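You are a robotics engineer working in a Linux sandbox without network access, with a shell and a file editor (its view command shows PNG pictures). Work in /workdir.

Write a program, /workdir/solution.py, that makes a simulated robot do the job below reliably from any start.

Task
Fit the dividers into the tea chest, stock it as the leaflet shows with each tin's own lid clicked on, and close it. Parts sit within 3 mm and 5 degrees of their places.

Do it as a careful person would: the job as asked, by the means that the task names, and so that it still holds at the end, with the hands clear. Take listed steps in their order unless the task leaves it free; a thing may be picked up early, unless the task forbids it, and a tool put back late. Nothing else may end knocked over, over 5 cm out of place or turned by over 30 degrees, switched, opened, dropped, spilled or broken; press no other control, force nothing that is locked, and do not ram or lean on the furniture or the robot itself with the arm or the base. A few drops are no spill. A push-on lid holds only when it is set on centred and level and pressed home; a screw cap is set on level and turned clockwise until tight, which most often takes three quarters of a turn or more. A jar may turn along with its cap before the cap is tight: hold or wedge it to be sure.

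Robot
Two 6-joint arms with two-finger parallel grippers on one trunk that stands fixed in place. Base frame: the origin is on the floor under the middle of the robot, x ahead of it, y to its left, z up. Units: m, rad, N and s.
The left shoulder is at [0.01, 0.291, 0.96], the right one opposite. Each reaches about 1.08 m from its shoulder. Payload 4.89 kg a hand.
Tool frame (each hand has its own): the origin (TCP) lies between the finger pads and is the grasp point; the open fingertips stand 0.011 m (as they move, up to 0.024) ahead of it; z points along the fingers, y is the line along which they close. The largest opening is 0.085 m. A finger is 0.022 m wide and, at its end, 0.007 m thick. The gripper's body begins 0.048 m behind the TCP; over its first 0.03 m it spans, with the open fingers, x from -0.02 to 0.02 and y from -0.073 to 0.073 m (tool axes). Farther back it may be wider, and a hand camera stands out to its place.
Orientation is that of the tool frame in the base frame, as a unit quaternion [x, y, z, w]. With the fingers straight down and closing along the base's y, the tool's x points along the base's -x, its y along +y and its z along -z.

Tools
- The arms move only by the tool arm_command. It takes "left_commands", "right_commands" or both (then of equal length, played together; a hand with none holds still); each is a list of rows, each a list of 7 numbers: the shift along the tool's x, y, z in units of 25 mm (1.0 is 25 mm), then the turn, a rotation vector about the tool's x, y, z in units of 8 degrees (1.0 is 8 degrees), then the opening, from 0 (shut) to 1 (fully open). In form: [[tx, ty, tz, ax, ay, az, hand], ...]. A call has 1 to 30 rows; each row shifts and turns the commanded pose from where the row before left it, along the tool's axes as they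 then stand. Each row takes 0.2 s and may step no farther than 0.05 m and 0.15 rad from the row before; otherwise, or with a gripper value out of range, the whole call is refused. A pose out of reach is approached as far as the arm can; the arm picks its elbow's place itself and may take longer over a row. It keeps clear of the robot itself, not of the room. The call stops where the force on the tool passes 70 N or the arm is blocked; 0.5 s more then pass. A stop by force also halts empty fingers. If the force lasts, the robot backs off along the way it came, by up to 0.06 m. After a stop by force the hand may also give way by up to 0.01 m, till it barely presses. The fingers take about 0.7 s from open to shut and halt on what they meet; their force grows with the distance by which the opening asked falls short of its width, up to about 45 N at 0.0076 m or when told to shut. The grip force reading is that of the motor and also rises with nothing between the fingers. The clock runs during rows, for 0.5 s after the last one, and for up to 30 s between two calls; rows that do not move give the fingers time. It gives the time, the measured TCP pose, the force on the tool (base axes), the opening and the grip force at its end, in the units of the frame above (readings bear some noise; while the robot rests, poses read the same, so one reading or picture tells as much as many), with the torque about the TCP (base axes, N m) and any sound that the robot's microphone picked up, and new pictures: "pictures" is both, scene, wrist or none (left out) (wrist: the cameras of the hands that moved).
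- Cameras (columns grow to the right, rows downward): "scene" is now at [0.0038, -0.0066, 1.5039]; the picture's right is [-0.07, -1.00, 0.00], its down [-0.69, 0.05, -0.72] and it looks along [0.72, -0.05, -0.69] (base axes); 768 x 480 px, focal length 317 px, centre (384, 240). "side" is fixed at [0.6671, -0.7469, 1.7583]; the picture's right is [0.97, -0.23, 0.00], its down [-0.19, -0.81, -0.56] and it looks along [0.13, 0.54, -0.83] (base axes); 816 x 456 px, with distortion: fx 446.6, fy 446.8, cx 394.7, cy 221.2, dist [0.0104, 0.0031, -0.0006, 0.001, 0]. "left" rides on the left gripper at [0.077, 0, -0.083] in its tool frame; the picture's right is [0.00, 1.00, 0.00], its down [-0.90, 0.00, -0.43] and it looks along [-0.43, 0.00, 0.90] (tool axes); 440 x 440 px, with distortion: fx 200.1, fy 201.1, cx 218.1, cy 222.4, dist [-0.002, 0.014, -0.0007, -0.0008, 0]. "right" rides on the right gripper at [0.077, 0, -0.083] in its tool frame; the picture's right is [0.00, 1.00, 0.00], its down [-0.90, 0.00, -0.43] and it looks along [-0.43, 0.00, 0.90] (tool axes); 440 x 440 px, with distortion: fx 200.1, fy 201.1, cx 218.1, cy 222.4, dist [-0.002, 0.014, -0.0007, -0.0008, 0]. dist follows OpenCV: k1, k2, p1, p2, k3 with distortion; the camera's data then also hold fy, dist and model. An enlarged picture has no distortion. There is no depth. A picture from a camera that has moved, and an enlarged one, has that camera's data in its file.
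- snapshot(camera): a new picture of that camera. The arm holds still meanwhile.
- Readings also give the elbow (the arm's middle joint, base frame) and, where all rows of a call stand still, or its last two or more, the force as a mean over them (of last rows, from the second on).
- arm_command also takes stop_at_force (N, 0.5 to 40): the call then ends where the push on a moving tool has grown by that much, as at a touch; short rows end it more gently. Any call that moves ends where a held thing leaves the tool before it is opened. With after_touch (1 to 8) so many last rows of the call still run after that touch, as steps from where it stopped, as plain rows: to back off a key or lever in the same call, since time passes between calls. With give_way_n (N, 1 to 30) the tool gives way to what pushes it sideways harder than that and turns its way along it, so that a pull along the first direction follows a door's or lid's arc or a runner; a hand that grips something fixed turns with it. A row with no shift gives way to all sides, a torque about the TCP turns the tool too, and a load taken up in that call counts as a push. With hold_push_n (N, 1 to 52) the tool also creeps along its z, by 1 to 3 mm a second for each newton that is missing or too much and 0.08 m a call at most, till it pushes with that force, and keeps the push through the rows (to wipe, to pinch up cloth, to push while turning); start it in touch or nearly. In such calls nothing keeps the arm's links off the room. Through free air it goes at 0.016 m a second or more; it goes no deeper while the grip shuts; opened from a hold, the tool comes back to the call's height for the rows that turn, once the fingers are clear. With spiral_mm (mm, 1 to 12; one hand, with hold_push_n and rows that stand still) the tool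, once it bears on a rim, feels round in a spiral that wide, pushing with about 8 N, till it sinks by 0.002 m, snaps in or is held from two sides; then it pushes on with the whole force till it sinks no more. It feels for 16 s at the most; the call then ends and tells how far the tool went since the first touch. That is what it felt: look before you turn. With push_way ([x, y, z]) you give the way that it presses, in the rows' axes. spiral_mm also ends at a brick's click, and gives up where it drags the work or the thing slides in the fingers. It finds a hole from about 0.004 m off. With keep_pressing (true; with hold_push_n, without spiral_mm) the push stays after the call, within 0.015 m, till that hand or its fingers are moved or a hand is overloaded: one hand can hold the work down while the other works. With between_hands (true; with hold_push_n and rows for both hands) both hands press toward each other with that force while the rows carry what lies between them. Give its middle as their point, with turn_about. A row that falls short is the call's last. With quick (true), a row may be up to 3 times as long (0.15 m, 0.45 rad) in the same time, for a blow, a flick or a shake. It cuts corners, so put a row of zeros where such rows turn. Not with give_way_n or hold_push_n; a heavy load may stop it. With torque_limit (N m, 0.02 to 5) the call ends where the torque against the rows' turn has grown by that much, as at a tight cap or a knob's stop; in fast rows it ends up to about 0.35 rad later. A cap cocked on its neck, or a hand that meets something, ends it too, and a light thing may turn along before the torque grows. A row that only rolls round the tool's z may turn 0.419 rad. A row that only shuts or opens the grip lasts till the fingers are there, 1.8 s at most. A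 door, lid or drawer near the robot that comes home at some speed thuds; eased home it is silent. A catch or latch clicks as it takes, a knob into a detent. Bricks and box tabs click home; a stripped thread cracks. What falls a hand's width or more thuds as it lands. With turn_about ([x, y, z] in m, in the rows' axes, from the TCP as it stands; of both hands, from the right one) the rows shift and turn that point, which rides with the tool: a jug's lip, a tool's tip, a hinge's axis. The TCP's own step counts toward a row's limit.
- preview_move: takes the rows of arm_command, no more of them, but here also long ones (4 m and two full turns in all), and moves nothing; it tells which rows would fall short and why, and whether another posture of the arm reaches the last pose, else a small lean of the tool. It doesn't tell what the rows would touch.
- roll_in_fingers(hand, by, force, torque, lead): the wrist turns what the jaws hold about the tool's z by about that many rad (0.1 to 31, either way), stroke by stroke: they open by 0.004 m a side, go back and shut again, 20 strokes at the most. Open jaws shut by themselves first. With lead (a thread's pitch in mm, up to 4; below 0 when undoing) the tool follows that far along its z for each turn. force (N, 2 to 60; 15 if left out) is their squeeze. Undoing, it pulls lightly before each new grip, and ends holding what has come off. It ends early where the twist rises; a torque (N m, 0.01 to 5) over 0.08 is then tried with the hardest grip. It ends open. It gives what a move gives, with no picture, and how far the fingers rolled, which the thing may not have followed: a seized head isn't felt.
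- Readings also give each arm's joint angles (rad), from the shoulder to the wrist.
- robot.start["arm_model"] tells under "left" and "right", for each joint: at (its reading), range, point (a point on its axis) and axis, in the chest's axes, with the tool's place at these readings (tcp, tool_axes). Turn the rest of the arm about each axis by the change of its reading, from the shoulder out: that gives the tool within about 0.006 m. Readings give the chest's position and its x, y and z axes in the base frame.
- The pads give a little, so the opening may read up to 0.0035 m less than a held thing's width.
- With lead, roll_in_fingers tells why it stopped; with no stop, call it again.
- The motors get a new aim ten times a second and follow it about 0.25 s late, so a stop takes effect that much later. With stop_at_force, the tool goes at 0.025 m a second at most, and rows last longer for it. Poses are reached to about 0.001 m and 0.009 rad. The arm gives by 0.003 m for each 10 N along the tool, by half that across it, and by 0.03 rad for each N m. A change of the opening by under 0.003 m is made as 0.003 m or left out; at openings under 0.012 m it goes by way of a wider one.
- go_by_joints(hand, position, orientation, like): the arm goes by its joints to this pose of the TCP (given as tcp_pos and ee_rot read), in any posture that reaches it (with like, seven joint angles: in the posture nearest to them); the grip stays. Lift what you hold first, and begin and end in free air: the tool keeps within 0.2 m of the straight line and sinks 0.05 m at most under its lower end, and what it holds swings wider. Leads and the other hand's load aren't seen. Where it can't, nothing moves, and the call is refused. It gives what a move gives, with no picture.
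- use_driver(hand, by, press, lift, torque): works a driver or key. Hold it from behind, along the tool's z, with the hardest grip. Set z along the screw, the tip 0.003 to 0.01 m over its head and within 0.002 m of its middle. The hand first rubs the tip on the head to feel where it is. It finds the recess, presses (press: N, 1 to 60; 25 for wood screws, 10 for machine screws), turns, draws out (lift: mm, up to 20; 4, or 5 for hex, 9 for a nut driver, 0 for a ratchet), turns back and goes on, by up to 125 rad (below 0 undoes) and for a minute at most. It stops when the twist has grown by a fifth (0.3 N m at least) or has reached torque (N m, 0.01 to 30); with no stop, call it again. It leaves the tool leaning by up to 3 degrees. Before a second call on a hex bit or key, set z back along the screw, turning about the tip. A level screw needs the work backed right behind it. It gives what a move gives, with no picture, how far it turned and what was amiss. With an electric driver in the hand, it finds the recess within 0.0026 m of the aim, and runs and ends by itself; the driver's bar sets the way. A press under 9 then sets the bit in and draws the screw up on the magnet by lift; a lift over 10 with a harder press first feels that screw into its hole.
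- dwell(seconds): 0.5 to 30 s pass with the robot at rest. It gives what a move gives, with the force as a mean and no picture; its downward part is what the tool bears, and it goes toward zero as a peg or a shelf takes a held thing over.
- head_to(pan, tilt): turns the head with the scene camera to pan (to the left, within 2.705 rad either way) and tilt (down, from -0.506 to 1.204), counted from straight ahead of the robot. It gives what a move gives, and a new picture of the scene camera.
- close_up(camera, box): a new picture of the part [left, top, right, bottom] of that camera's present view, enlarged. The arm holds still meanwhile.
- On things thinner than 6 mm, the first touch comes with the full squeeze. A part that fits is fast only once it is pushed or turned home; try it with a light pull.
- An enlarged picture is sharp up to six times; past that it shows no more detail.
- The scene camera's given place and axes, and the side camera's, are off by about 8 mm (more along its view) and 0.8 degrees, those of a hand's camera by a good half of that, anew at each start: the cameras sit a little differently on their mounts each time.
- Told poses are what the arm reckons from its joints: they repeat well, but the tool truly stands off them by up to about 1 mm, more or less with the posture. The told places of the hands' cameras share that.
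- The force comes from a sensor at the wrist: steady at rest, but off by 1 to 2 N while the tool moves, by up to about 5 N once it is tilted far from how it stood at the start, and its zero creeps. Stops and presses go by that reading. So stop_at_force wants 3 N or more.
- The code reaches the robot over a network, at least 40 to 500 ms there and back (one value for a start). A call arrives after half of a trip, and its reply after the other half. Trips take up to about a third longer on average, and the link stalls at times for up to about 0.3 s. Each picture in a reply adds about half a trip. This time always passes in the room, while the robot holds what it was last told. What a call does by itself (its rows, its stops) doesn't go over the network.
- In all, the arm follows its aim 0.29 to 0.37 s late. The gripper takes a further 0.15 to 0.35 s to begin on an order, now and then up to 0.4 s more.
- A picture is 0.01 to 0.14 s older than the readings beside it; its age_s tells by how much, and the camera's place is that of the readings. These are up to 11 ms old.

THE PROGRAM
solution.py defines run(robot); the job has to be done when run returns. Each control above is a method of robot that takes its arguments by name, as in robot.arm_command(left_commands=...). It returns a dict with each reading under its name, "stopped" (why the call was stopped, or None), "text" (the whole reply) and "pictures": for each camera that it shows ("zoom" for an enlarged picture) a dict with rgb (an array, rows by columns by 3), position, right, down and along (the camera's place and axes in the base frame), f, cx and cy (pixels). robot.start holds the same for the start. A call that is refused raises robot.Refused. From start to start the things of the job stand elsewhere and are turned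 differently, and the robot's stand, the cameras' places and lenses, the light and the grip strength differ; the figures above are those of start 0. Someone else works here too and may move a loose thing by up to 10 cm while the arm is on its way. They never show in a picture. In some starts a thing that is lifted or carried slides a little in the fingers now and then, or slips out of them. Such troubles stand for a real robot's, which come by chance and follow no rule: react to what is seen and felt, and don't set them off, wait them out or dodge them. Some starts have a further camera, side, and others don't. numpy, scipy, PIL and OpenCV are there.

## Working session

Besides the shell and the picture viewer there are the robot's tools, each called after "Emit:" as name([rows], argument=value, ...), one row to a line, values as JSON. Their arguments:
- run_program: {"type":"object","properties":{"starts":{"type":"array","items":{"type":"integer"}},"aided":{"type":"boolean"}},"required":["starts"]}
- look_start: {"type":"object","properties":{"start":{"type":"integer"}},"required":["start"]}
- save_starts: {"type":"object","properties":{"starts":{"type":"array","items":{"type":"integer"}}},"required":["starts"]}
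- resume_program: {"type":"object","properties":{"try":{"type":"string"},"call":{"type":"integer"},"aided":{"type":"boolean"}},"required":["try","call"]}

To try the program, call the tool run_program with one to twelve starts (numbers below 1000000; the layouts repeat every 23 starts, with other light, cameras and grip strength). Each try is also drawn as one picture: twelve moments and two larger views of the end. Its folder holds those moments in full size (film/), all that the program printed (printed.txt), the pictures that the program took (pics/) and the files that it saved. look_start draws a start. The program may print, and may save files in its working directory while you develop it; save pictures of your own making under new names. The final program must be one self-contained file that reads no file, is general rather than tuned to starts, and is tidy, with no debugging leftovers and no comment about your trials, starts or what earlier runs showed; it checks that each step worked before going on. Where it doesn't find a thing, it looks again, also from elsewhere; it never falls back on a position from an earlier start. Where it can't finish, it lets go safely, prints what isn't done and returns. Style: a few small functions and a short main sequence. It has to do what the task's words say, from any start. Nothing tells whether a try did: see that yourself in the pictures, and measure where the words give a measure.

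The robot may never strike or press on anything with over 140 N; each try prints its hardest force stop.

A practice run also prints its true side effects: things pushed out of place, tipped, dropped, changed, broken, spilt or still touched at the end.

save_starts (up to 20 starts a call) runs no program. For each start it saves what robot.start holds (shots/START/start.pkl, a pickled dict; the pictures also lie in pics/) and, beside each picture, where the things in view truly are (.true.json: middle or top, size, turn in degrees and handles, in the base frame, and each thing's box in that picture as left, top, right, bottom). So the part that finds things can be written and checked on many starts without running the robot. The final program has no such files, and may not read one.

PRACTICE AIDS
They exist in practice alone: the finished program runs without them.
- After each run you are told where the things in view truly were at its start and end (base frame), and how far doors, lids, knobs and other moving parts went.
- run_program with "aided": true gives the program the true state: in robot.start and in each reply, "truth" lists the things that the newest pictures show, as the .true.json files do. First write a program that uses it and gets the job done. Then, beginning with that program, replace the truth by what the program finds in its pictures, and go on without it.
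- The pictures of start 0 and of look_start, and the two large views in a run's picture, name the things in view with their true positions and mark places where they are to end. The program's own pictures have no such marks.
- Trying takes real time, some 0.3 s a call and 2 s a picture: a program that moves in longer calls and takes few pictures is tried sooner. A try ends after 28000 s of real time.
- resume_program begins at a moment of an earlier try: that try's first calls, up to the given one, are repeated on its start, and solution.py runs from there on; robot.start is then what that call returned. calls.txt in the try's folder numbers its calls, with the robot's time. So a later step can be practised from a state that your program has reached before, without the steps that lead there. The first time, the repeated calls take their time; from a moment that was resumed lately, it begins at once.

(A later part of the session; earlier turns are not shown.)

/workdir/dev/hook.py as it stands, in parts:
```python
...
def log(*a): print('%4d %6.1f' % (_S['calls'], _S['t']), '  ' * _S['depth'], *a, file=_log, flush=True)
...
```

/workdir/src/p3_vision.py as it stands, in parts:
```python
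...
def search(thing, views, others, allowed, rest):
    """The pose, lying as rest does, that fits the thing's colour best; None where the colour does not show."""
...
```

Emit:
run_program(starts=[89,91,92,93,94,95,96,97,98,99,100,113])

```text
start 89: the program ran to its end; ended at 1519 s after 620 calls; force stops 0; side effects: none; picture: runs/028_start89/film.png
truly, at the start (base frame, m): tea chest middle [0.808, 0.147, 0.777], turned -91.0 degrees; long divider middle [0.767, 0.444, 0.768], turned -100.0 degrees; short divider middle [0.667, 0.461, 0.768], turned -100.0 degrees; short divider middle [0.7, 0.455, 0.768], turned -100.0 degrees; short divider middle [0.734, 0.449, 0.768], turned -100.0 degrees; red tea tin middle [0.978, 0.112, 0.768], turned 13.0 degrees; green tea tin middle [0.897, -0.293, 0.768], turned 76.0 degrees; blue tea tin middle [1.047, -0.238, 0.768], turned -104.0 degrees; yellow tea tin middle [0.96, -0.128, 0.768], turned -104.0 degrees; teal tea bag carton middle [0.679, -0.11, 0.77], turned 152.0 degrees; white tea bag carton middle [0.644, 0.264, 0.77], turned 180.0 degrees; purple tea bag carton middle [0.679, -0.253, 0.77], turned -169.0 degrees; orange tea bag carton middle [0.766, -0.214, 0.77], turned 66.0 degrees; tea chest lid middle [0.905, 0.49, 0.757], turned -103.0 degrees; red tin lid middle [0.882, -0.138, 0.745], turned -100.0 degrees; green tin lid middle [0.904, -0.046, 0.745], turned 31.0 degrees
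truly, at the end (base frame, m): tea chest middle [0.794, 0.08, 0.777], turned -91.0 degrees; long divider middle [0.794, 0.08, 0.77], turned -91.0 degrees; short divider middle [0.794, 0.08, 0.77], turned 179.0 degrees; short divider middle [0.794, 0.023, 0.77], turned 179.0 degrees; short divider middle [0.795, 0.138, 0.77], turned 179.0 degrees; red tea tin middle [0.824, 0.108, 0.776], turned 53.0 degrees; green tea tin middle [0.821, -0.006, 0.776], turned 25.0 degrees; blue tea tin middle [0.825, 0.165, 0.776], turned -58.0 degrees; yellow tea tin middle [0.822, 0.05, 0.776], turned -132.0 degrees; teal tea bag carton middle [0.766, 0.052, 0.778], turned 178.0 degrees; white tea bag carton middle [0.768, 0.168, 0.778], turned 179.0 degrees; purple tea bag carton middle [0.764, -0.006, 0.778], turned 177.0 degrees; orange tea bag carton middle [0.766, 0.11, 0.778], turned 89.0 degrees; tea chest lid middle [0.794, 0.08, 0.826], turned -91.0 degrees; red tin lid middle [0.824, 0.108, 0.802], turned -77.0 degrees; green tin lid middle [0.821, -0.006, 0.802], turned -3.0 degrees

start 91: the program ran to its end; ended at 1547 s after 648 calls; force stops 0; side effects: none; picture: runs/028_start91/film.png
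truly, at the start (base frame, m): tea chest middle [0.819, 0.072, 0.777], turned -179.0 degrees; long divider middle [0.725, 0.339, 0.768], turned -102.0 degrees; short divider middle [0.626, 0.361, 0.768], turned -102.0 degrees; short divider middle [0.659, 0.354, 0.768], turned -102.0 degrees; short divider middle [0.692, 0.346, 0.768], turned -102.0 degrees; red tea tin middle [0.642, -0.004, 0.768], turned 70.0 degrees; green tea tin middle [0.932, -0.043, 0.768], turned 100.0 degrees; blue tea tin middle [0.722, -0.149, 0.768], turned 74.0 degrees; yellow tea tin middle [1.08, -0.239, 0.768], turned 1.0 degrees; teal tea bag carton middle [0.643, -0.115, 0.77], turned 26.0 degrees; white tea bag carton middle [0.813, -0.304, 0.77], turned -167.0 degrees; purple tea bag carton middle [0.618, -0.405, 0.77], turned 87.0 degrees; orange tea bag carton middle [0.652, -0.287, 0.77], turned 143.0 degrees; tea chest lid middle [0.914, 0.435, 0.757], turned 74.0 degrees; red tin lid middle [0.811, -0.204, 0.745], turned 81.0 degrees; green tin lid middle [0.818, 0.215, 0.745], turned -109.0 degrees
truly, at the end (base frame, m): tea chest middle [0.821, 0.075, 0.777], turned -178.0 degrees; long divider middle [0.821, 0.075, 0.77], turned -178.0 degrees; short divider middle [0.763, 0.073, 0.77], turned -88.0 degrees; short divider middle [0.821, 0.075, 0.77], turned -88.0 degrees; short divider middle [0.879, 0.076, 0.77], turned -88.0 degrees; red tea tin middle [0.853, 0.047, 0.776], turned -16.0 degrees; green tea tin middle [0.736, 0.043, 0.776], turned -9.0 degrees; blue tea tin middle [0.909, 0.048, 0.776], turned 34.0 degrees; yellow tea tin middle [0.794, 0.046, 0.776], turned -69.0 degrees; teal tea bag carton middle [0.792, 0.104, 0.778], turned 94.0 degrees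; white tea bag carton middle [0.907, 0.105, 0.778], turned -177.0 degrees; purple tea bag carton middle [0.733, 0.102, 0.778], turned 94.0 degrees; orange tea bag carton middle [0.849, 0.104, 0.778], turned 93.0 degrees; tea chest lid middle [0.822, 0.076, 0.826], turned 2.0 degrees; red tin lid middle [0.853, 0.047, 0.802], turned 165.0 degrees; green tin lid middle [0.736, 0.043, 0.802], turned -117.0 degrees

start 92: the program ran to its end; ended at 1555 s after 629 calls; force stops 0; side effects: none; picture: runs/028_start92/film.png
truly, at the start (base frame, m): tea chest middle [0.788, 0.068, 0.777], turned -10.0 degrees; long divider middle [0.78, 0.322, 0.768], turned -101.0 degrees; short divider middle [0.68, 0.342, 0.768], turned -101.0 degrees; short divider middle [0.714, 0.335, 0.768], turned -101.0 degrees; short divider middle [0.747, 0.328, 0.768], turned -101.0 degrees; red tea tin middle [0.986, 0.107, 0.768], turned 157.0 degrees; green tea tin middle [0.806, -0.31, 0.768], turned -64.0 degrees; blue tea tin middle [0.953, -0.534, 0.768], turned -168.0 degrees; yellow tea tin middle [0.706, -0.376, 0.768], turned -111.0 degrees; teal tea bag carton middle [0.795, -0.094, 0.77], turned 114.0 degrees; white tea bag carton middle [0.705, -0.206, 0.77], turned -81.0 degrees; purple tea bag carton middle [1.021, -0.332, 0.77], turned -22.0 degrees; orange tea bag carton middle [0.798, -0.53, 0.77], turned -147.0 degrees; tea chest lid middle [1.067, 0.325, 0.757], turned 134.0 degrees; red tin lid middle [1.104, -0.459, 0.745], turned -172.0 degrees; green tin lid middle [0.914, -0.094, 0.745], turned 131.0 degrees
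truly, at the end (base frame, m): tea chest middle [0.79, 0.071, 0.777], turned -10.0 degrees; long divider middle [0.79, 0.07, 0.77], turned 170.0 degrees; short divider middle [0.789, 0.07, 0.77], turned -101.0 degrees; short divider middle [0.847, 0.06, 0.77], turned -101.0 degrees; short divider middle [0.733, 0.081, 0.77], turned -100.0 degrees; red tea tin middle [0.766, 0.104, 0.776], turned 39.0 degrees; green tea tin middle [0.88, 0.083, 0.776], turned -22.0 degrees; blue tea tin middle [0.71, 0.114, 0.776], turned -178.0 degrees; yellow tea tin middle [0.824, 0.094, 0.776], turned -32.0 degrees; teal tea bag carton middle [0.813, 0.037, 0.778], turned 168.0 degrees; white tea bag carton middle [0.699, 0.058, 0.778], turned -101.0 degrees; purple tea bag carton middle [0.869, 0.028, 0.778], turned -12.0 degrees; orange tea bag carton middle [0.757, 0.048, 0.778], turned -101.0 degrees; tea chest lid middle [0.791, 0.07, 0.826], turned 170.0 degrees; red tin lid middle [0.766, 0.104, 0.802], turned -109.0 degrees; green tin lid middle [0.88, 0.083, 0.802], turned 147.0 degrees

start 93: the program ran to its end; ended at 1627 s after 662 calls; force stops 0; side effects: none; picture: runs/028_start93/film.png
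truly, at the start (base frame, m): tea chest middle [0.873, 0.135, 0.777], turned 78.0 degrees; long divider middle [0.75, 0.461, 0.768], turned -99.0 degrees; short divider middle [0.65, 0.478, 0.768], turned -99.0 degrees; short divider middle [0.683, 0.472, 0.768], turned -99.0 degrees; short divider middle [0.717, 0.467, 0.768], turned -99.0 degrees; red tea tin middle [0.714, 0.256, 0.768], turned -137.0 degrees; green tea tin middle [1.022, -0.104, 0.768], turned 112.0 degrees; blue tea tin middle [0.618, -0.144, 0.768], turned -84.0 degrees; yellow tea tin middle [0.744, -0.162, 0.768], turned 151.0 degrees; teal tea bag carton middle [0.707, -0.068, 0.77], turned -54.0 degrees; white tea bag carton middle [0.634, 0.122, 0.77], turned -61.0 degrees; purple tea bag carton middle [0.727, 0.02, 0.77], turned 109.0 degrees; orange tea bag carton middle [1.036, -0.227, 0.77], turned -73.0 degrees; tea chest lid middle [0.895, 0.439, 0.757], turned -88.0 degrees; red tin lid middle [0.778, -0.261, 0.745], turned 141.0 degrees; green tin lid middle [0.733, 0.177, 0.745], turned 93.0 degrees
truly, at the end (base frame, m): tea chest middle [0.877, 0.134, 0.777], turned 77.0 degrees; long divider middle [0.877, 0.134, 0.77], turned -103.0 degrees; short divider middle [0.877, 0.133, 0.77], turned 167.0 degrees; short divider middle [0.89, 0.19, 0.77], turned 167.0 degrees; short divider middle [0.864, 0.077, 0.77], turned 167.0 degrees; red tea tin middle [0.844, 0.111, 0.776], turned -118.0 degrees; green tea tin middle [0.869, 0.225, 0.776], turned 133.0 degrees; blue tea tin middle [0.831, 0.055, 0.776], turned -48.0 degrees; yellow tea tin middle [0.856, 0.167, 0.776], turned 163.0 degrees; teal tea bag carton middle [0.91, 0.156, 0.778], turned -103.0 degrees; white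 tea bag carton middle [0.885, 0.043, 0.778], turned -15.0 degrees; purple tea bag carton middle [0.926, 0.212, 0.778], turned 165.0 degrees; orange tea bag carton middle [0.898, 0.099, 0.778], turned -104.0 degrees; tea chest lid middle [0.877, 0.134, 0.826], turned -103.0 degrees; red tin lid middle [0.844, 0.111, 0.802], turned 162.0 degrees; green tin lid middle [0.869, 0.225, 0.802], turned 25.0 degrees

start 94: the program ran to its end; ended at 1553 s after 633 calls; force stops 0; side effects: none; picture: runs/028_start94/film.png
truly, at the start (base frame, m): tea chest middle [0.736, 0.057, 0.777], turned 138.0 degrees; long divider middle [0.724, 0.38, 0.768], turned -90.0 degrees; short divider middle [0.622, 0.38, 0.768], turned -90.0 degrees; short divider middle [0.656, 0.38, 0.768], turned -90.0 degrees; short divider middle [0.69, 0.38, 0.768], turned -90.0 degrees; red tea tin middle [0.792, -0.286, 0.768], turned 88.0 degrees; green tea tin middle [0.968, -0.044, 0.768], turned -124.0 degrees; blue tea tin middle [0.868, -0.388, 0.768], turned 11.0 degrees; yellow tea tin middle [0.907, -0.149, 0.768], turned 168.0 degrees; teal tea bag carton middle [0.701, -0.311, 0.77], turned -61.0 degrees; white tea bag carton middle [0.645, -0.21, 0.77], turned -155.0 degrees; purple tea bag carton middle [0.769, -0.15, 0.77], turned -54.0 degrees; orange tea bag carton middle [0.71, -0.447, 0.77], turned -173.0 degrees; tea chest lid middle [0.874, 0.447, 0.757], turned -73.0 degrees; red tin lid middle [0.829, -0.474, 0.745], turned 58.0 degrees; green tin lid middle [0.96, 0.121, 0.745], turned -13.0 degrees
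truly, at the end (base frame, m): tea chest middle [0.735, 0.053, 0.777], turned 138.0 degrees; long divider middle [0.736, 0.053, 0.77], turned -42.0 degrees; short divider middle [0.779, 0.015, 0.77], turned -131.0 degrees; short divider middle [0.692, 0.091, 0.77], turned -132.0 degrees; short divider middle [0.736, 0.053, 0.77], turned -132.0 degrees; red tea tin middle [0.739, 0.011, 0.776], turned -22.0 degrees; green tea tin middle [0.652, 0.089, 0.776], turned 172.0 degrees; blue tea tin middle [0.781, -0.024, 0.776], turned -75.0 degrees; yellow tea tin middle [0.695, 0.051, 0.776], turned -173.0 degrees; teal tea bag carton middle [0.733, 0.094, 0.778], turned -42.0 degrees; white tea bag carton middle [0.82, 0.018, 0.778], turned -132.0 degrees; purple tea bag carton middle [0.689, 0.133, 0.778], turned -43.0 degrees; orange tea bag carton middle [0.776, 0.056, 0.778], turned -132.0 degrees; tea chest lid middle [0.735, 0.053, 0.826], turned -42.0 degrees; red tin lid middle [0.739, 0.011, 0.802], turned 137.0 degrees; green tin lid middle [0.652, 0.089, 0.802], turned 1.0 degrees

start 95: the program ran to its end; ended at 1890 s after 788 calls; force stops 0; side effects: none; picture: runs/028_start95/film.png
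truly, at the start (base frame, m): tea chest middle [0.741, 0.222, 0.777], turned 82.0 degrees; long divider middle [0.775, 0.537, 0.768], turned -90.0 degrees; short divider middle [0.673, 0.538, 0.768], turned -90.0 degrees; short divider middle [0.707, 0.537, 0.768], turned -90.0 degrees; short divider middle [0.741, 0.537, 0.768], turned -90.0 degrees; red tea tin middle [0.678, -0.019, 0.768], turned 33.0 degrees; green tea tin middle [0.9, -0.154, 0.768], turned -1.0 degrees; blue tea tin middle [0.659, -0.3, 0.768], turned 145.0 degrees; yellow tea tin middle [0.797, -0.213, 0.768], turned 102.0 degrees; teal tea bag carton middle [0.85, 0.027, 0.77], turned 169.0 degrees; white tea bag carton middle [0.609, -0.119, 0.77], turned 100.0 degrees; purple tea bag carton middle [0.819, -0.339, 0.77], turned 55.0 degrees; orange tea bag carton middle [0.767, -0.087, 0.77], turned 82.0 degrees; tea chest lid middle [0.983, 0.546, 0.757], turned 17.0 degrees; red tin lid middle [0.992, -0.265, 0.745], turned 76.0 degrees; green tin lid middle [0.891, 0.241, 0.745], turned 17.0 degrees
truly, at the end (base frame, m): tea chest middle [0.748, 0.218, 0.777], turned 82.0 degrees; long divider middle [0.748, 0.218, 0.77], turned 83.0 degrees; short divider middle [0.74, 0.161, 0.77], turned 173.0 degrees; short divider middle [0.755, 0.275, 0.77], turned 173.0 degrees; short divider middle [0.748, 0.218, 0.77], turned 173.0 degrees; red tea tin middle [0.717, 0.192, 0.776], turned 56.0 degrees; green tea tin middle [0.732, 0.307, 0.776], turned 162.0 degrees; blue tea tin middle [0.709, 0.135, 0.776], turned 180.0 degrees; yellow tea tin middle [0.724, 0.251, 0.776], turned 98.0 degrees; teal tea bag carton middle [0.781, 0.243, 0.778], turned 175.0 degrees; white tea bag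 carton middle [0.766, 0.128, 0.778], turned 86.0 degrees; purple tea bag carton middle [0.789, 0.3, 0.778], turned 83.0 degrees; orange tea bag carton middle [0.772, 0.185, 0.778], turned 83.0 degrees; tea chest lid middle [0.748, 0.217, 0.826], turned 82.0 degrees; red tin lid middle [0.717, 0.192, 0.802], turned 97.0 degrees; green tin lid middle [0.732, 0.307, 0.802], turned -35.0 degrees

start 96: the program ran to its end; ended at 1582 s after 648 calls; force stops 0; side effects: none; picture: runs/028_start96/film.png
truly, at the start (base frame, m): tea chest middle [0.854, 0.026, 0.777], turned -98.0 degrees; long divider middle [0.795, 0.342, 0.768], turned -91.0 degrees; short divider middle [0.693, 0.344, 0.768], turned -91.0 degrees; short divider middle [0.727, 0.343, 0.768], turned -91.0 degrees; short divider middle [0.761, 0.343, 0.768], turned -91.0 degrees; red tea tin middle [0.635, -0.367, 0.768], turned 73.0 degrees; green tea tin middle [0.806, -0.373, 0.768], turned 163.0 degrees; blue tea tin middle [0.878, -0.467, 0.768], turned 4.0 degrees; yellow tea tin middle [0.708, -0.452, 0.768], turned 24.0 degrees; teal tea bag carton middle [0.908, -0.186, 0.77], turned -67.0 degrees; white tea bag carton middle [1.025, -0.273, 0.77], turned -22.0 degrees; purple tea bag carton middle [0.72, -0.256, 0.77], turned -85.0 degrees; orange tea bag carton middle [0.731, -0.164, 0.77], turned 23.0 degrees; tea chest lid middle [0.959, 0.43, 0.757], turned 95.0 degrees; red tin lid middle [0.898, -0.268, 0.745], turned 113.0 degrees; green tin lid middle [0.688, 0.067, 0.745], turned 57.0 degrees
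truly, at the end (base frame, m): tea chest middle [0.855, 0.026, 0.777], turned -98.0 degrees; long divider middle [0.856, 0.026, 0.77], turned -98.0 degrees; short divider middle [0.848, -0.031, 0.77], turned 172.0 degrees; short divider middle [0.856, 0.026, 0.77], turned 172.0 degrees; short divider middle [0.863, 0.084, 0.77], turned -8.0 degrees; red tea tin middle [0.888, 0.05, 0.776], turned 99.0 degrees; green tea tin middle [0.871, -0.062, 0.776], turned 107.0 degrees; blue tea tin middle [0.897, 0.106, 0.776], turned 56.0 degrees; yellow tea tin middle [0.881, -0.006, 0.776], turned 53.0 degrees; teal tea bag carton middle [0.823, 0.002, 0.778], turned -97.0 degrees; white tea bag carton middle [0.839, 0.116, 0.778], turned -9.0 degrees; purple tea bag carton middle [0.815, -0.055, 0.778], turned -99.0 degrees; orange tea bag carton middle [0.831, 0.059, 0.778], turned -9.0 degrees; tea chest lid middle [0.856, 0.026, 0.826], turned 82.0 degrees; red tin lid middle [0.888, 0.05, 0.802], turned 90.0 degrees; green tin lid middle [0.871, -0.062, 0.802], turned -4.0 degrees

start 97: the program ran to its end; ended at 1335 s after 562 calls; force stops 0; side effects: none; picture: runs/028_start97/film.png
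truly, at the start (base frame, m): tea chest middle [0.803, 0.196, 0.777], turned -91.0 degrees; long divider middle [0.739, 0.469, 0.768], turned -101.0 degrees; short divider middle [0.638, 0.488, 0.768], turned -101.0 degrees; short divider middle [0.672, 0.482, 0.768], turned -101.0 degrees; short divider middle [0.705, 0.475, 0.768], turned -101.0 degrees; red tea tin middle [0.654, 0.293, 0.768], turned 131.0 degrees; green tea tin middle [0.786, 0.015, 0.768], turned -126.0 degrees; blue tea tin middle [0.77, -0.304, 0.768], turned -65.0 degrees; yellow tea tin middle [0.659, -0.287, 0.768], turned -106.0 degrees; teal tea bag carton middle [0.921, 0.091, 0.77], turned 25.0 degrees; white tea bag carton middle [0.717, -0.091, 0.77], turned 179.0 degrees; purple tea bag carton middle [0.955, -0.196, 0.77], turned 121.0 degrees; orange tea bag carton middle [0.627, -0.13, 0.77], turned 144.0 degrees; tea chest lid middle [0.909, 0.486, 0.757], turned -100.0 degrees; red tin lid middle [0.991, -0.287, 0.745], turned -143.0 degrees; green tin lid middle [0.93, -0.005, 0.745], turned -104.0 degrees
truly, at the end (base frame, m): tea chest middle [0.809, 0.197, 0.777], turned -92.0 degrees; long divider middle [0.809, 0.197, 0.77], turned -92.0 degrees; short divider middle [0.806, 0.139, 0.77], turned 177.0 degrees; short divider middle [0.808, 0.197, 0.77], turned 178.0 degrees; short divider middle [0.81, 0.255, 0.77], turned 178.0 degrees; red tea tin middle [0.839, 0.226, 0.776], turned 156.0 degrees; green tea tin middle [0.835, 0.11, 0.776], turned -179.0 degrees; blue tea tin middle [0.842, 0.282, 0.776], turned 30.0 degrees; yellow tea tin middle [0.837, 0.168, 0.776], turned -89.0 degrees; teal tea bag carton middle [0.778, 0.17, 0.778], turned -4.0 degrees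; white tea bag carton middle [0.785, 0.284, 0.778], turned 176.0 degrees; purple tea bag carton middle [0.776, 0.112, 0.778], turned 87.0 degrees; orange tea bag carton middle [0.781, 0.227, 0.778], turned 177.0 degrees; tea chest lid middle [0.809, 0.198, 0.826], turned -92.0 degrees; red tin lid middle [0.839, 0.226, 0.802], turned -78.0 degrees; green tin lid middle [0.835, 0.11, 0.802], turned -97.0 degrees

start 98: the program ran to its end; ended at 1359 s after 563 calls; force stops 0; side effects: none; picture: runs/028_start98/film.png
truly, at the start (base frame, m): tea chest middle [0.837, 0.113, 0.777], turned 148.0 degrees; long divider middle [0.793, 0.427, 0.768], turned -99.0 degrees; short divider middle [0.692, 0.443, 0.768], turned -99.0 degrees; short divider middle [0.726, 0.438, 0.768], turned -99.0 degrees; short divider middle [0.759, 0.432, 0.768], turned -99.0 degrees; red tea tin middle [0.627, -0.132, 0.768], turned -93.0 degrees; green tea tin middle [0.617, -0.25, 0.768], turned -133.0 degrees; blue tea tin middle [1.021, -0.185, 0.768], turned -31.0 degrees; yellow tea tin middle [0.75, -0.264, 0.768], turned 107.0 degrees; teal tea bag carton middle [1.036, -0.107, 0.77], turned -83.0 degrees; white tea bag carton middle [0.906, -0.303, 0.77], turned 35.0 degrees; purple tea bag carton middle [0.7, -0.064, 0.77], turned -8.0 degrees; orange tea bag carton middle [0.685, -0.41, 0.77], turned -117.0 degrees; tea chest lid middle [0.932, 0.448, 0.757], turned -76.0 degrees; red tin lid middle [0.945, -0.417, 0.745], turned -54.0 degrees; green tin lid middle [0.704, -0.158, 0.745], turned -68.0 degrees
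truly, at the end (base frame, m): tea chest middle [0.838, 0.111, 0.777], turned 146.0 degrees; long divider middle [0.838, 0.111, 0.77], turned 146.0 degrees; short divider middle [0.838, 0.11, 0.77], turned -124.0 degrees; short divider middle [0.79, 0.143, 0.77], turned -124.0 degrees; short divider middle [0.886, 0.079, 0.77], turned -124.0 degrees; red tea tin middle [0.847, 0.071, 0.776], turned -63.0 degrees; green tea tin middle [0.75, 0.136, 0.776], turned -129.0 degrees; blue tea tin middle [0.895, 0.039, 0.776], turned -22.0 degrees; yellow tea tin middle [0.799, 0.103, 0.776], turned 152.0 degrees; teal tea bag carton middle [0.831, 0.151, 0.778], turned -33.0 degrees; white tea bag carton middle [0.925, 0.086, 0.778], turned 56.0 degrees; purple tea bag carton middle [0.781, 0.183, 0.778], turned -33.0 degrees; orange tea bag carton middle [0.879, 0.119, 0.778], turned -33.0 degrees; tea chest lid middle [0.839, 0.11, 0.826], turned -34.0 degrees; red tin lid middle [0.847, 0.071, 0.802], turned 2.0 degrees; green tin lid middle [0.75, 0.136, 0.802], turned -26.0 degrees

start 99: the program ran to its end; ended at 1275 s after 553 calls; force stops 0; side effects: none; picture: runs/028_start99/film.png
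truly, at the start (base frame, m): tea chest middle [0.723, 0.16, 0.777], turned 10.0 degrees; long divider middle [0.73, 0.485, 0.768], turned -83.0 degrees; short divider middle [0.628, 0.473, 0.768], turned -83.0 degrees; short divider middle [0.662, 0.477, 0.768], turned -83.0 degrees; short divider middle [0.696, 0.481, 0.768], turned -83.0 degrees; red tea tin middle [0.951, -0.211, 0.768], turned 89.0 degrees; green tea tin middle [0.852, -0.042, 0.768], turned -128.0 degrees; blue tea tin middle [0.648, -0.227, 0.768], turned 149.0 degrees; yellow tea tin middle [0.795, -0.143, 0.768], turned -69.0 degrees; teal tea bag carton middle [0.726, 0.014, 0.77], turned 26.0 degrees; white tea bag carton middle [0.684, -0.069, 0.77], turned -60.0 degrees; purple tea bag carton middle [0.731, -0.303, 0.77], turned -8.0 degrees; orange tea bag carton middle [0.979, -0.093, 0.77], turned -35.0 degrees; tea chest lid middle [0.876, 0.444, 0.757], turned -91.0 degrees; red tin lid middle [0.964, -0.304, 0.745], turned 15.0 degrees; green tin lid middle [0.904, 0.253, 0.745], turned 80.0 degrees
truly, at the end (base frame, m): tea chest middle [0.725, 0.157, 0.777], turned 10.0 degrees; long divider middle [0.726, 0.157, 0.77], turned 10.0 degrees; short divider middle [0.783, 0.167, 0.77], turned -80.0 degrees; short divider middle [0.726, 0.157, 0.77], turned -80.0 degrees; short divider middle [0.669, 0.147, 0.77], turned -80.0 degrees; red tea tin middle [0.693, 0.18, 0.776], turned 45.0 degrees; green tea tin middle [0.805, 0.2, 0.776], turned -68.0 degrees; blue tea tin middle [0.636, 0.17, 0.776], turned 110.0 degrees; yellow tea tin middle [0.75, 0.191, 0.776], turned -114.0 degrees; teal tea bag carton middle [0.758, 0.134, 0.778], turned 100.0 degrees; white tea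 bag carton middle [0.645, 0.114, 0.778], turned -82.0 degrees; purple tea bag carton middle [0.816, 0.143, 0.778], turned 9.0 degrees; orange tea bag carton middle [0.703, 0.124, 0.778], turned 9.0 degrees; tea chest lid middle [0.726, 0.157, 0.826], turned -170.0 degrees; red tin lid middle [0.693, 0.18, 0.802], turned -35.0 degrees; green tin lid middle [0.805, 0.2, 0.802], turned 135.0 degrees

start 100: the program ran to its end; ended at 1349 s after 544 calls; force stops 0; side effects: none; picture: runs/028_start100/film.png
truly, at the start (base frame, m): tea chest middle [0.824, 0.111, 0.777], turned -93.0 degrees; long divider middle [0.723, 0.406, 0.768], turned -90.0 degrees; short divider middle [0.621, 0.405, 0.768], turned -90.0 degrees; short divider middle [0.655, 0.405, 0.768], turned -90.0 degrees; short divider middle [0.689, 0.406, 0.768], turned -90.0 degrees; red tea tin middle [0.955, -0.153, 0.768], turned -14.0 degrees; green tea tin middle [0.771, -0.382, 0.768], turned -112.0 degrees; blue tea tin middle [0.642, -0.163, 0.768], turned -112.0 degrees; yellow tea tin middle [0.674, -0.283, 0.768], turned -102.0 degrees; teal tea bag carton middle [0.684, 0.147, 0.77], turned 8.0 degrees; white tea bag carton middle [0.669, -0.405, 0.77], turned -133.0 degrees; purple tea bag carton middle [0.953, -0.243, 0.77], turned -13.0 degrees; orange tea bag carton middle [0.852, -0.157, 0.77], turned -67.0 degrees; tea chest lid middle [0.887, 0.431, 0.757], turned -178.0 degrees; red tin lid middle [0.768, -0.181, 0.745], turned 70.0 degrees; green tin lid middle [0.7, 0.004, 0.745], turned 73.0 degrees
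truly, at the end (base frame, m): tea chest middle [0.824, 0.107, 0.777], turned -93.0 degrees; long divider middle [0.825, 0.107, 0.77], turned -93.0 degrees; short divider middle [0.822, 0.049, 0.77], turned -3.0 degrees; short divider middle [0.825, 0.107, 0.77], turned -3.0 degrees; short divider middle [0.827, 0.165, 0.77], turned -3.0 degrees; red tea tin middle [0.855, 0.134, 0.776], turned 17.0 degrees; green tea tin middle [0.849, 0.02, 0.776], turned -155.0 degrees; blue tea tin middle [0.859, 0.19, 0.776], turned -70.0 degrees; yellow tea tin middle [0.853, 0.077, 0.776], turned -90.0 degrees; teal tea bag carton middle [0.793, 0.08, 0.778], turned -3.0 degrees; white tea bag carton middle [0.8, 0.195, 0.778], turned -92.0 degrees; purple tea bag carton middle [0.789, 0.022, 0.778], turned -4.0 degrees; orange tea bag carton middle [0.796, 0.138, 0.778], turned -93.0 degrees; tea chest lid middle [0.825, 0.107, 0.826], turned -94.0 degrees; red tin lid middle [0.855, 0.134, 0.802], turned -48.0 degrees; green tin lid middle [0.849, 0.02, 0.802], turned 27.0 degrees

start 113: the program ran to its end; ended at 1906 s after 675 calls; force stops 0; side effects: none; picture: runs/028_start113/film.png
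truly, at the start (base frame, m): tea chest middle [0.833, 0.077, 0.777], turned -98.0 degrees; long divider middle [0.762, 0.453, 0.768], turned -59.0 degrees; short divider middle [0.674, 0.401, 0.768], turned -59.0 degrees; short divider middle [0.703, 0.418, 0.768], turned -59.0 degrees; short divider middle [0.732, 0.436, 0.768], turned -59.0 degrees; red tea tin middle [0.969, 0.119, 0.768], turned 96.0 degrees; green tea tin middle [0.789, -0.114, 0.768], turned 18.0 degrees; blue tea tin middle [0.675, -0.09, 0.768], turned 24.0 degrees; yellow tea tin middle [0.619, -0.188, 0.768], turned -106.0 degrees; teal tea bag carton middle [0.687, 0.216, 0.77], turned 88.0 degrees; white tea bag carton middle [0.628, -0.29, 0.77], turned -93.0 degrees; purple tea bag carton middle [0.771, -0.44, 0.77], turned 62.0 degrees; orange tea bag carton middle [0.792, -0.237, 0.77], turned 12.0 degrees; tea chest lid middle [0.992, 0.432, 0.757], turned 108.0 degrees; red tin lid middle [0.706, -0.325, 0.745], turned 6.0 degrees; green tin lid middle [0.875, -0.16, 0.745], turned -72.0 degrees
truly, at the end (base frame, m): tea chest middle [0.832, 0.077, 0.777], turned -98.0 degrees; long divider middle [0.832, 0.077, 0.77], turned -98.0 degrees; short divider middle [0.833, 0.076, 0.77], turned -8.0 degrees; short divider middle [0.824, 0.02, 0.77], turned 172.0 degrees; short divider middle [0.841, 0.134, 0.77], turned -8.0 degrees; red tea tin middle [0.864, 0.099, 0.776], turned 104.0 degrees; green tea tin middle [0.847, -0.013, 0.776], turned -124.0 degrees; blue tea tin middle [0.873, 0.157, 0.776], turned 60.0 degrees; yellow tea tin middle [0.857, 0.044, 0.776], turned -156.0 degrees; teal tea bag carton middle [0.8, 0.052, 0.778], turned 85.0 degrees; white tea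 bag carton middle [0.815, 0.167, 0.778], turned -96.0 degrees; purple tea bag carton middle [0.792, -0.004, 0.778], turned 79.0 degrees; orange tea bag carton middle [0.807, 0.108, 0.778], turned -8.0 degrees; tea chest lid middle [0.832, 0.076, 0.826], turned 82.0 degrees; red tin lid middle [0.864, 0.099, 0.802], turned 22.0 degrees; green tin lid middle [0.847, -0.013, 0.802], turned -128.0 degrees
```

```bash
cd /workdir; cat runs/028_*/printed.txt | head; for r in runs/028_*; do n=$(basename $r); echo "== $n"; dev/ev $n | grep -v "^[0-9]* END" | cut -c1-110; done
```

```text
== 028_start100
== 028_start113
122 hover TROUBLE the short divider 3 slipped out
122 find_again short divider 3
132 seek -> [738.7 311.7 2.0 y133.5 t90.0]
141 hand_over left
261 hover TROUBLE the green tea tin slipped out
261 find_again green tea tin
271 seek -> [754.5 -139.0 27.9 y35.0 t0.0]
336 hover TROUBLE the yellow tea tin slipped out
336 find_again yellow tea tin
346 seek -> [665.6 -142.7 27.9 y141.2 t0.0]
539 hover TROUBLE the teal carton slipped out
539 find_again teal carton
549 seek -> [677.8 195.8 29.8 y19.4 t0.0]
573 remedy -> teal carton off [0.3 0.5 0.5] proud 0.8 turn 3.6 PUSH 
639 remedy -> red tin lid off [ 2.2 -0.6 -0.3] proud 0.2 turn 1.0 PUSH 
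== 028_start89
32 solve_mounts -> None n 13
488 remedy -> teal carton off [-1.2 1.7 0.2] proud 0.5 turn 0.5 PUSH 
523 remedy -> white carton off [-1.4 1.7 -0.2] proud 0.3 turn 0.9 PUSH 
567 remedy -> blue tin lid off [ 2. -1.7 -0.1] proud 0.3 turn 0.7 PUSH 
573 remedy -> blue tin lid off [ 1.9 -1.2 -0.8] proud -0.4 turn 0.9 PUSH 
584 remedy -> green tin lid off [-2.1 -0.6 -0.1] proud 0.1 turn 0.4 PUSH 
== 028_start91
215 hover TROUBLE the red tea tin slipped out
215 find_again red tea tin
225 seek -> [653.3 15.5 27.9 y-13.1 t0.0]
391 remedy -> red tin lid off [-2.1 0.3 -1.1] proud -0.8 turn 0.8 PUSH 
454 hover TROUBLE the orange carton slipped out
454 find_again orange carton
464 seek -> [668.0 -300.5 29.8 y138.7 t0.0]
540 remedy -> white carton off [0.6 2.1 0.3] proud 0.9 turn 2.0 PUSH 
584 remedy -> blue tin lid off [ 1.5 -2.2 -0.3] proud -0.1 turn 0.4 PUSH 
590 remedy -> blue tin lid off [ 1.3 -2.1 -0.7] proud -0.3 turn 0.8 PUSH 
601 remedy -> green tin lid off [-2.9 0.3 -0.3] proud 0.2 turn 1.0 PUSH 
607 remedy -> green tin lid off [-2.8 0.4 -0.7] proud -0.3 turn 1.1 PUSH 
== 028_start92
107 remedy -> short divider 2 off [-0.7 -2.6 2.9] proud 3.2 turn 0.3 PUSH 
479 remedy -> white carton off [ 2.2 -0.4 0.1] proud 0.6 turn 0.8 PUSH 
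519 remedy -> green tin lid off [-2. -1.8 -0.5] proud -0.1 turn 0.8 PUSH 
525 remedy -> green tin lid off [-1.8 -1.9 -0.7] proud -0.2 turn 1.2 PUSH 
536 remedy -> red tin lid off [ 2.5 -0.9 -0.8] proud -0.3 turn 1.2 PUSH 
542 remedy -> red tin lid off [ 2.6 -1. -0.8] proud -0.3 turn 1.1 PUSH 
553 remedy -> yellow tin lid off [ 1.3 -1.6 -0.6] proud -0.2 turn 0.8 PUSH 
559 remedy -> yellow tin lid off [ 1.4 -1.7 -0.9] proud -0.6 turn 0.7 PUSH 
570 remedy -> purple carton off [-1.5 1.5 0.6] proud 0.8 turn 1.3 PUSH 
603 remedy -> tea chest lid off [-1.6 1.4 -0.9] proud -0.2 turn 0.4 PUSH 
606 press TROUBLE the fingers met something on their way to the tea chest lid
606 find_again tea chest lid
616 seek -> [790.6 69.6 86.5 y-10.8 t0.2]
== 028_start93
32 solve_mounts -> None n 13
145 hover TROUBLE the short divider 2 slipped out
145 find_again short divider 2
155 seek -> [647.9 475.9 28.5 y79.5 t1.0]
546 hover TROUBLE the white carton slipped out
546 find_again white carton
556 seek -> [630.1 112.1 29.8 y-151.2 t0.0]
623 hover TROUBLE the tea chest lid does not show in the fingers
623 find_again tea chest lid
625 hover TROUBLE the tea chest lid does not show in the fingers
636 seek -> [708.0 232.0 17.0 y79.9 t0.0]
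== 028_start94
196 hover TROUBLE the green tea tin slipped out
196 find_again green tea tin
212 seek -> [865.3 -111.6 23.0 y-80.3 t90.0]
214 take TROUBLE no way for the left arm
214 make_room green tea tin
227 take TROUBLE no way for the left arm
227 make_room green tea tin
261 seek -> [803.9 222.8 27.9 y-144.0 t0.0]
590 remedy -> yellow tin lid off [-1.6 -1.4 -0.9] proud -0.7 turn 0.6 PUSH 
596 remedy -> yellow tin lid off [-2.1 -1.5 -1. ] proud -0.7 turn 0.7 PUSH 
== 028_start95
44 hover TROUBLE the long divider slipped out
44 find_again long divider
54 seek -> [724.4 289.3 31.1 y-93.9 t96.4]
57 take TROUBLE the long divider is not where it was
57 find_again long divider
67 seek -> [732.5 288.5 10.9 y-97.4 t102.5]
74 take TROUBLE the fingers did not close on the long divider
74 find_again long divider
92 seek -> [746.1 357.5 10.5 y93.6 t83.1]
97 take TROUBLE the long divider is not where it was
97 find_again long divider
115 seek -> [745.9 359.6 14.1 y93.7 t84.8]
124 hand_over left
127 find_again long divider
127 onward TROUBLE no way to set the long divider down
127 hover TROUBLE no way to set the long divider down
140 seek -> [813.2 419.0 2.0 y176.0 t90.0]
140 take TROUBLE no way to take the long divider
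140 make_room long divider
154 hand_over left
168 hover TROUBLE the long divider slipped out
168 find_again long divider
178 seek -> [754.8 253.5 48.9 y-117.2 t86.3]
185 hand_over left
235 take TROUBLE the short divider 1 does not stay put
235 find_again short divider 1
245 seek -> [669.2 541.9 27.6 y87.6 t0.7]
288 take TROUBLE the short divider 2 does not stay put
288 find_again short divider 2
298 seek -> [737.8 554.6 27.5 y87.7 t0.8]
722 remedy -> green tin lid off [-1.6 -3.2 -1. ] proud -0.7 turn 0.7 PUSH 
728 remedy -> green tin lid off [-1.5 -3.4 -1.2] proud -1.0 turn 0.4 PUSH 
750 hover TROUBLE the tea chest lid slipped out
750 find_again tea chest lid
760 seek -> [984.5 548.4 17.0 y17.0 t0.0]
== 028_start96
44 hover TROUBLE the long divider slipped out
44 find_again long divider
54 seek -> [851.2 56.8 68.0 y84.1 t19.5]
89 hover TROUBLE the short divider 1 slipped out
89 find_again short divider 1
99 seek -> [762.3 339.4 28.1 y88.5 t0.2]
191 hover TROUBLE the blue tea tin slipped out
191 find_again blue tea tin
208 seek -> [885.5 -357.9 27.9 y103.4 t0.0]
576 remedy -> purple carton off [-0.7 2.7 0.4] proud 0.8 turn 1.1 PUSH 
594 remedy -> green tin lid off [-2.1 -1.2 -0.1] proud -0.0 turn 0.2 PUSH 
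610 hover TROUBLE the tea chest lid slipped out
610 find_again tea chest lid
620 seek -> [961.0 429.6 17.0 y94.3 t0.0]
== 028_start97
184 hover TROUBLE the blue tea tin slipped out
184 find_again blue tea tin
194 seek -> [692.4 92.4 27.9 y-121.4 t0.0]
== 028_start98
437 remedy -> teal carton off [-0.8 -2. -0.2] proud 0.2 turn 1.0 PUSH 
501 remedy -> green tin lid off [-1.8 -2.4 -0.8] proud 0.1 turn 2.0 PUSH 
507 remedy -> green tin lid off [-2. -2.7 -0.9] proud -0.3 turn 1.4 PUSH 
518 remedy -> yellow tin lid off [-2. -2.1 -1.1] proud -0.9 turn 0.6 PUSH 
524 remedy -> yellow tin lid off [-2. -2.1 -1.2] proud -1.0 turn 0.6 PUSH 
== 028_start99
506 remedy -> green tin lid off [-2. -1. -1.] proud -0.8 turn 0.3 PUSH 
512 remedy -> green tin lid off [-2. -1.1 -0.8] proud -0.3 turn 1.2 PUSH 
```

```bash
cd /workdir; cat > dev/t_final.py <<'EOF'
import glob,re,sys,numpy as np
for f in sorted(glob.glob(f'/workdir/runs/{sys.argv[1]}*/log.txt')):
    last={}
    for l in open(f):
        if m:=re.search(r'remedy -> (.*?) off \[(.*?)\] proud (\S+) turn (\S+)',l):
            v=np.array(m[2].split(),float); last[m[1]]=(np.hypot(*v[:2]),float(m[4]),v)
    print(f.split('/')[-2],'snaps',open(f).read().count('heard: snap'),' lids',' '.join('%.1f'%v[0] for k,v in last.items() if 'tin lid' in k),' cartons',' '.join('%.1f/%.1f'%v[:2] for k,v in last.items() if 'carton' in k),' cover',' '.join('%.1f/%.1f'%v[:2] for k,v in last.items() if 'chest' in k))
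EOF
python3 dev/t_final.py 02[78]
```

```text
027_start105 snaps 4  lids 1.2 1.0 2.0 0.8  cartons 1.6/0.6 1.2/0.7 1.0/3.1 1.1/1.7  cover 0.2/0.4
027_start126 snaps 4  lids 0.8 0.7 1.1 1.0  cartons 0.9/0.4 1.1/1.3 0.8/0.6 1.4/0.7  cover 0.9/0.4
027_start131 snaps 4  lids 1.1 1.1 2.1 1.2  cartons 1.0/0.4 1.8/1.7 1.0/0.3 1.3/0.7  cover 0.8/0.5
027_start90 snaps 4  lids 0.6 1.7 0.9 1.7  cartons 0.9/0.7 1.0/2.1 0.9/3.0 1.1/0.8  cover 1.8/0.4
028_start100 snaps 4  lids 1.5 2.0 0.2 1.2  cartons 1.1/1.5 1.0/1.1 0.6/1.6 1.5/1.1  cover 0.9/0.2
028_start113 snaps 4  lids 2.0 1.9 2.0 0.4  cartons 1.6/0.6 0.5/2.8 0.9/2.2 1.7/3.0  cover 1.0/0.4
028_start89 snaps 4  lids 1.4 1.9 0.6 0.4  cartons 0.9/0.6 1.4/0.5 0.7/0.3 0.6/0.8  cover 0.8/0.3
028_start91 snaps 4  lids 0.3 1.2 1.8 1.6  cartons 0.6/1.1 0.8/2.3 0.9/1.8 0.1/2.4  cover 1.4/0.3
028_start92 snaps 4  lids 1.1 1.2 0.4 0.4  cartons 0.8/1.1 0.3/1.5 0.3/0.6 1.8/1.6  cover 0.8/0.5
028_start93 snaps 4  lids 2.0 0.7 2.1 1.5  cartons 1.0/0.4 2.0/0.4 1.3/1.5 0.8/2.0  cover 1.6/0.4
028_start94 snaps 4  lids 1.6 0.6 2.0 1.0  cartons 0.1/0.7 0.4/1.0 0.4/0.6 0.4/1.6  cover 1.9/0.9
028_start95 snaps 4  lids 1.4 1.1 1.7 0.9  cartons 0.8/1.1 0.4/2.8 0.6/3.2 0.9/0.5  cover 1.0/0.5
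028_start96 snaps 4  lids 1.8 2.0 1.1 0.6  cartons 0.4/0.6 0.9/1.4 0.4/0.9 0.7/1.3  cover 1.1/0.3
028_start97 snaps 4  lids 1.5 1.3 1.6 1.5  cartons 0.1/1.1 1.1/2.0 2.0/2.2 0.9/0.7  cover 1.0/0.3
028_start98 snaps 4  lids 1.4 0.6 0.7 1.0  cartons 0.5/1.1 0.5/0.9 1.5/0.4 1.0/0.7  cover 1.6/0.4
028_start99 snaps 4  lids 1.5 1.0 1.7 1.5  cartons 1.9/0.7 1.3/0.7 1.3/2.3 0.1/0.6  cover 0.8/0.0
```

```bash
cd /workdir; W=150 dev/lg 028_start95 212 250 'survey' | head -50; echo; W=150 dev/lg 028_start93 612 640 'survey' | head -40
```

```text
212 see [73] tea chest [743.9 217.9 37.0 y82.3] moved 1.4 0.3 fill 0.90 edges 0.65 
214 see [74, 75] tea chest [743.9 217.9 37.0 y82.4] moved 1.4 0.3 fill 0.84 edges 0.68 
214 see [74, 75] tea chest [743.9 218.0 37.0 y-97.6] moved 5.3 0.2 fill 0.84 edges 0.68 
214 see [74, 75] tea chest [743.9 218.0 37.0 y-97.6] moved 5.3 0.2 fill 0.84 edges 0.68 
214 see [74, 75] tea chest [743.9 218.0 37.0 y82.3] moved 5.3 0.2 fill 0.84 edges 0.68 
214 see [74, 75] tea chest [743.9 218.0 37.0 y82.4] moved 5.3 0.2 fill 0.84 edges 0.67 
217 see [77] tea chest [743.8 217.4 37.0 y82.4] moved 0.5 0.0 fill 0.94 edges 0.67 
219 see [78, 79] tea chest [743.8 217.6 37.0 y82.3] moved 0.4 0.0 fill 0.86 edges 0.66 
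219 see [78, 79] tea chest [743.8 217.5 37.0 y82.3] moved 5.4 3.8 fill 0.86 edges 0.66 
219 see [78, 79] tea chest [743.8 217.6 37.0 y82.3] moved 5.4 3.8 fill 0.86 edges 0.66 
219 see [78, 79] tea chest [743.8 217.6 37.0 y82.3] moved 5.2 0.0 fill 0.86 edges 0.67 
219 see [78, 79] tea chest [743.8 217.6 37.0 y82.3] moved 5.2 0.1 fill 0.86 edges 0.67 
220 see [76, 80] long divider [744.4 218.2 29.6 y82.6 t0.8] moved 2.0 1.0 fill 0.89 edges 0.84 
220 remedy -> long divider off [ 0.5 -0.1 0.1] proud 0.3 turn 1.0 ok 
220 fit short divider 1 cpu 216 pics 83
222 take short divider 1[732.8 539.1 28.0 y-91.2]
222 best -> left cost 4.6 t0 open 20 F
225 see [82] rack [719.5 538.9 0.0 y-92.4] moved 3.7 1.2 fill 0.67 edges 0.52 
225 see [82] rack [685.6 540.3 0.0 y87.5] moved 2.5 0.2 fill 0.67 edges 0.52 
225 see [82] rack [685.6 540.3 0.0 y87.5] moved 2.5 0.2 fill 0.67 edges 0.52 
225 see [82] rack [685.6 540.3 0.0 y87.6] moved 2.3 0.1 fill 0.67 edges 0.52 
225 see [82] rack [685.6 540.3 0.0 y87.5] moved 2.3 0.1 fill 0.67 edges 0.52 
225 see [82] short divider 1 [668.4 541.1 28.0 y87.7] moved 0.1 0.1 fill 0.86 edges 0.74 
225 best -> left cost 4.5 t0 open 20 F
227 see [83] rack [685.6 540.2 0.0 y87.6] moved 0.2 0.1 fill 0.47 edges 0.48 
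227 see [83] rack [686.3 555.2 0.0 y87.7] moved 2.9 1.4 fill 0.64 edges 0.54 
227 see [83] rack [686.3 555.2 0.0 y87.7] moved 2.9 1.4 fill 0.64 edges 0.54 
227 see [83] rack [720.3 553.9 0.0 y-92.3] moved 2.4 1.5 fill 0.64 edges 0.55 
227 see [83] rack [720.3 553.9 0.0 y-92.3] moved 2.4 1.5 fill 0.64 edges 0.54 
227 see [83] short divider 1 [737.6 554.9 28.0 y-92.4] moved 1.8 0.1 fill 0.92 edges 0.80 
227 best -> left cost 4.5 t0 open 20 F
229 see [84] rack [720.6 553.0 0.0 y-92.6] moved 0.9 0.3 fill 0.48 edges 0.39 
229 see [84] rack [686.0 540.4 0.0 y87.6] moved 2.0 0.4 fill 0.65 edges 0.51 
229 see [84] rack [686.0 540.4 0.0 y87.6] moved 2.0 0.4 fill 0.65 edges 0.51 
229 see [84] rack [686.0 540.4 0.0 y87.6] moved 2.0 0.3 fill 0.65 edges 0.51 
229 see [84] rack [686.0 540.4 0.0 y87.6] moved 2.0 0.3 fill 0.65 edges 0.51 
229 see [84] short divider 1 [668.8 541.7 28.0 y87.8] moved 0.6 0.1 fill 0.83 edges 0.71 
229 best -> left cost 4.5 t0 open 20 F
231 see [85] rack [685.8 540.1 0.0 y87.6] moved 0.3 0.0 fill 0.46 edges 0.46 
231 see [85] rack [720.4 553.9 0.0 y-92.4] moved 1.5 1.3 fill 0.63 edges 0.54 
231 see [85] rack [720.4 553.9 0.0 y-92.4] moved 1.5 1.3 fill 0.63 edges 0.54 
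231 see [85] rack [720.4 553.9 0.0 y-92.4] moved 1.2 1.4 fill 0.63 edges 0.54 
231 see [85] rack [720.4 553.9 0.0 y-92.4] moved 1.2 1.4 fill 0.63 edges 0.54 
231 see [85] short divider 1 [737.9 554.9 28.0 y-92.4] moved 1.8 0.0 fill 0.92 edges 0.80 
231 best -> left cost 4.5 t0 open 20 F
233 see [86] rack [720.6 552.8 0.0 y-92.7] moved 1.1 0.3 fill 0.49 edges 0.38 
233 see [86] rack [686.0 540.2 0.0 y87.6] moved 2.0 0.2 fill 0.67 edges 0.50 
233 see [86] rack [686.0 540.2 0.0 y87.6] moved 2.0 0.2 fill 0.67 edges 0.50 
233 see [86] rack [686.0 540.2 0.0 y87.6] moved 2.0 0.2 fill 0.67 edges 0.50 
233 see [86] rack [686.0 540.2 0.0 y87.6] moved 2.0 0.2 fill 0.67 edges 0.51 

612 take tea chest lid[895.2 439.4 17.0 y92.1]
612 best -> left cost 2.1 t0 open 40 F
615 see [289] tea chest lid [893.6 439.5 17.0 y92.1] moved 1.6 0.0 fill 0.66 edges 0.76 
615 best -> left cost 2.1 t0 open 40 F
617 feel -> short 0.4 err [-0. 0.4 0.1] 0.23 F [-0.2, -0.2, -0.8] twist -0.01
618 take -> opening 23.9 force 35.2 grip [0.0 -0.0 26.2 y-90.0 t180.0]
618 set_down tea chest lid
618 onward -> tool [876.3 134.7 113.2 y-13.5] drop 0.0 F
620 see [290] tea chest [876.8 136.0 37.0 y76.7] moved 1.4 0.1 fill 0.65 edges 0.59 
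622 see [291, 292] tea chest [876.2 133.8 37.0 y76.6] moved 0.9 0.1 fill 0.70 edges 0.68 
622 see [291, 292] tea chest [900.5 271.6 37.0 y-98.6] moved 2.2 0.1 fill 0.06 edges 0.13 
622 see [291, 292] tea chest [908.5 271.6 37.0 y-103.1] moved 10.2 4.5 fill 0.03 edges 0.21 
622 see [291, 292] tea chest [899.5 266.0 37.0 y-98.5] moved 5.1 0.4 fill 0.02 edges 0.13 
622 see [291, 292] tea chest [906.7 264.6 37.0 y-102.9] moved 11.1 4.0 fill 0.05 edges 0.20 
623 see [293] tea chest lid [871.4 134.7 108.6 y-103.0 t4.8] moved 0.2 0.5 fill 0.67 edges 0.31 
623 hover TROUBLE the tea chest lid does not show in the fingers
623 set_down TROUBLE the tea chest lid does not show in the fingers
623 find_again tea chest lid cpu 510 pics 296
623 free_hands 
623 set_down tea chest lid
623 onward -> tool [708.0 234.0 43.2 y-15.0] drop 0.0 final False
625 see [294] tea chest lid [705.6 231.4 30.4 y-104.6 t4.0] moved 1.9 0.1 fill 0.50 edges 0.30 
625 hover TROUBLE the tea chest lid does not show in the fingers
625 set_down TROUBLE the tea chest lid does not show in the fingers
626 feel -> short 0.8 err [ 0.4 -0.7 0.1] 0.00 F [0.3, 0.3, -2.8] twist 0.05
630 seek tea chest lid(array([708.9, 232.8, 17.6]),)
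636 see [296, 297, 298] tea chest lid [708.1 232.1 17.5 y79.9 t1.1] moved 3.7 0.8 fill 0.81 edges 0.62 
636 see [296, 297, 298] tea chest lid [708.1 232.1 17.5 y79.9 t1.1] moved 3.7 0.8 fill 0.81 edges 0.62 
636 see [296, 297, 298] tea chest lid [881.2 137.4 80.6 y76.3 t0.7] moved 8.6 0.8 fill 0.13 edges 0.29 
636 see [296, 297, 298] tea chest lid [861.2 130.1 87.7 y76.6 t2.2] moved 15.7 2.2 fill 0.36 edges 0.40 
636 see [296, 297, 298] tea chest lid [708.0 232.0 17.0 y79.9] moved 0.1 0.0 fill 0.81 edges 0.61 
636 seek -> [708.0 232.0 17.0 y79.9]
636 take tea chest lid[708.0 232.0 17.0 y79.9]
636 best -> left cost 2.2 t0 open 40 F
639 see [299] tea chest lid [708.5 232.7 17.0 y80.0] moved 0.9 0.1 fill 0.62 edges 0.75 
639 best -> left cost 2.1 t0 open 40 F
```

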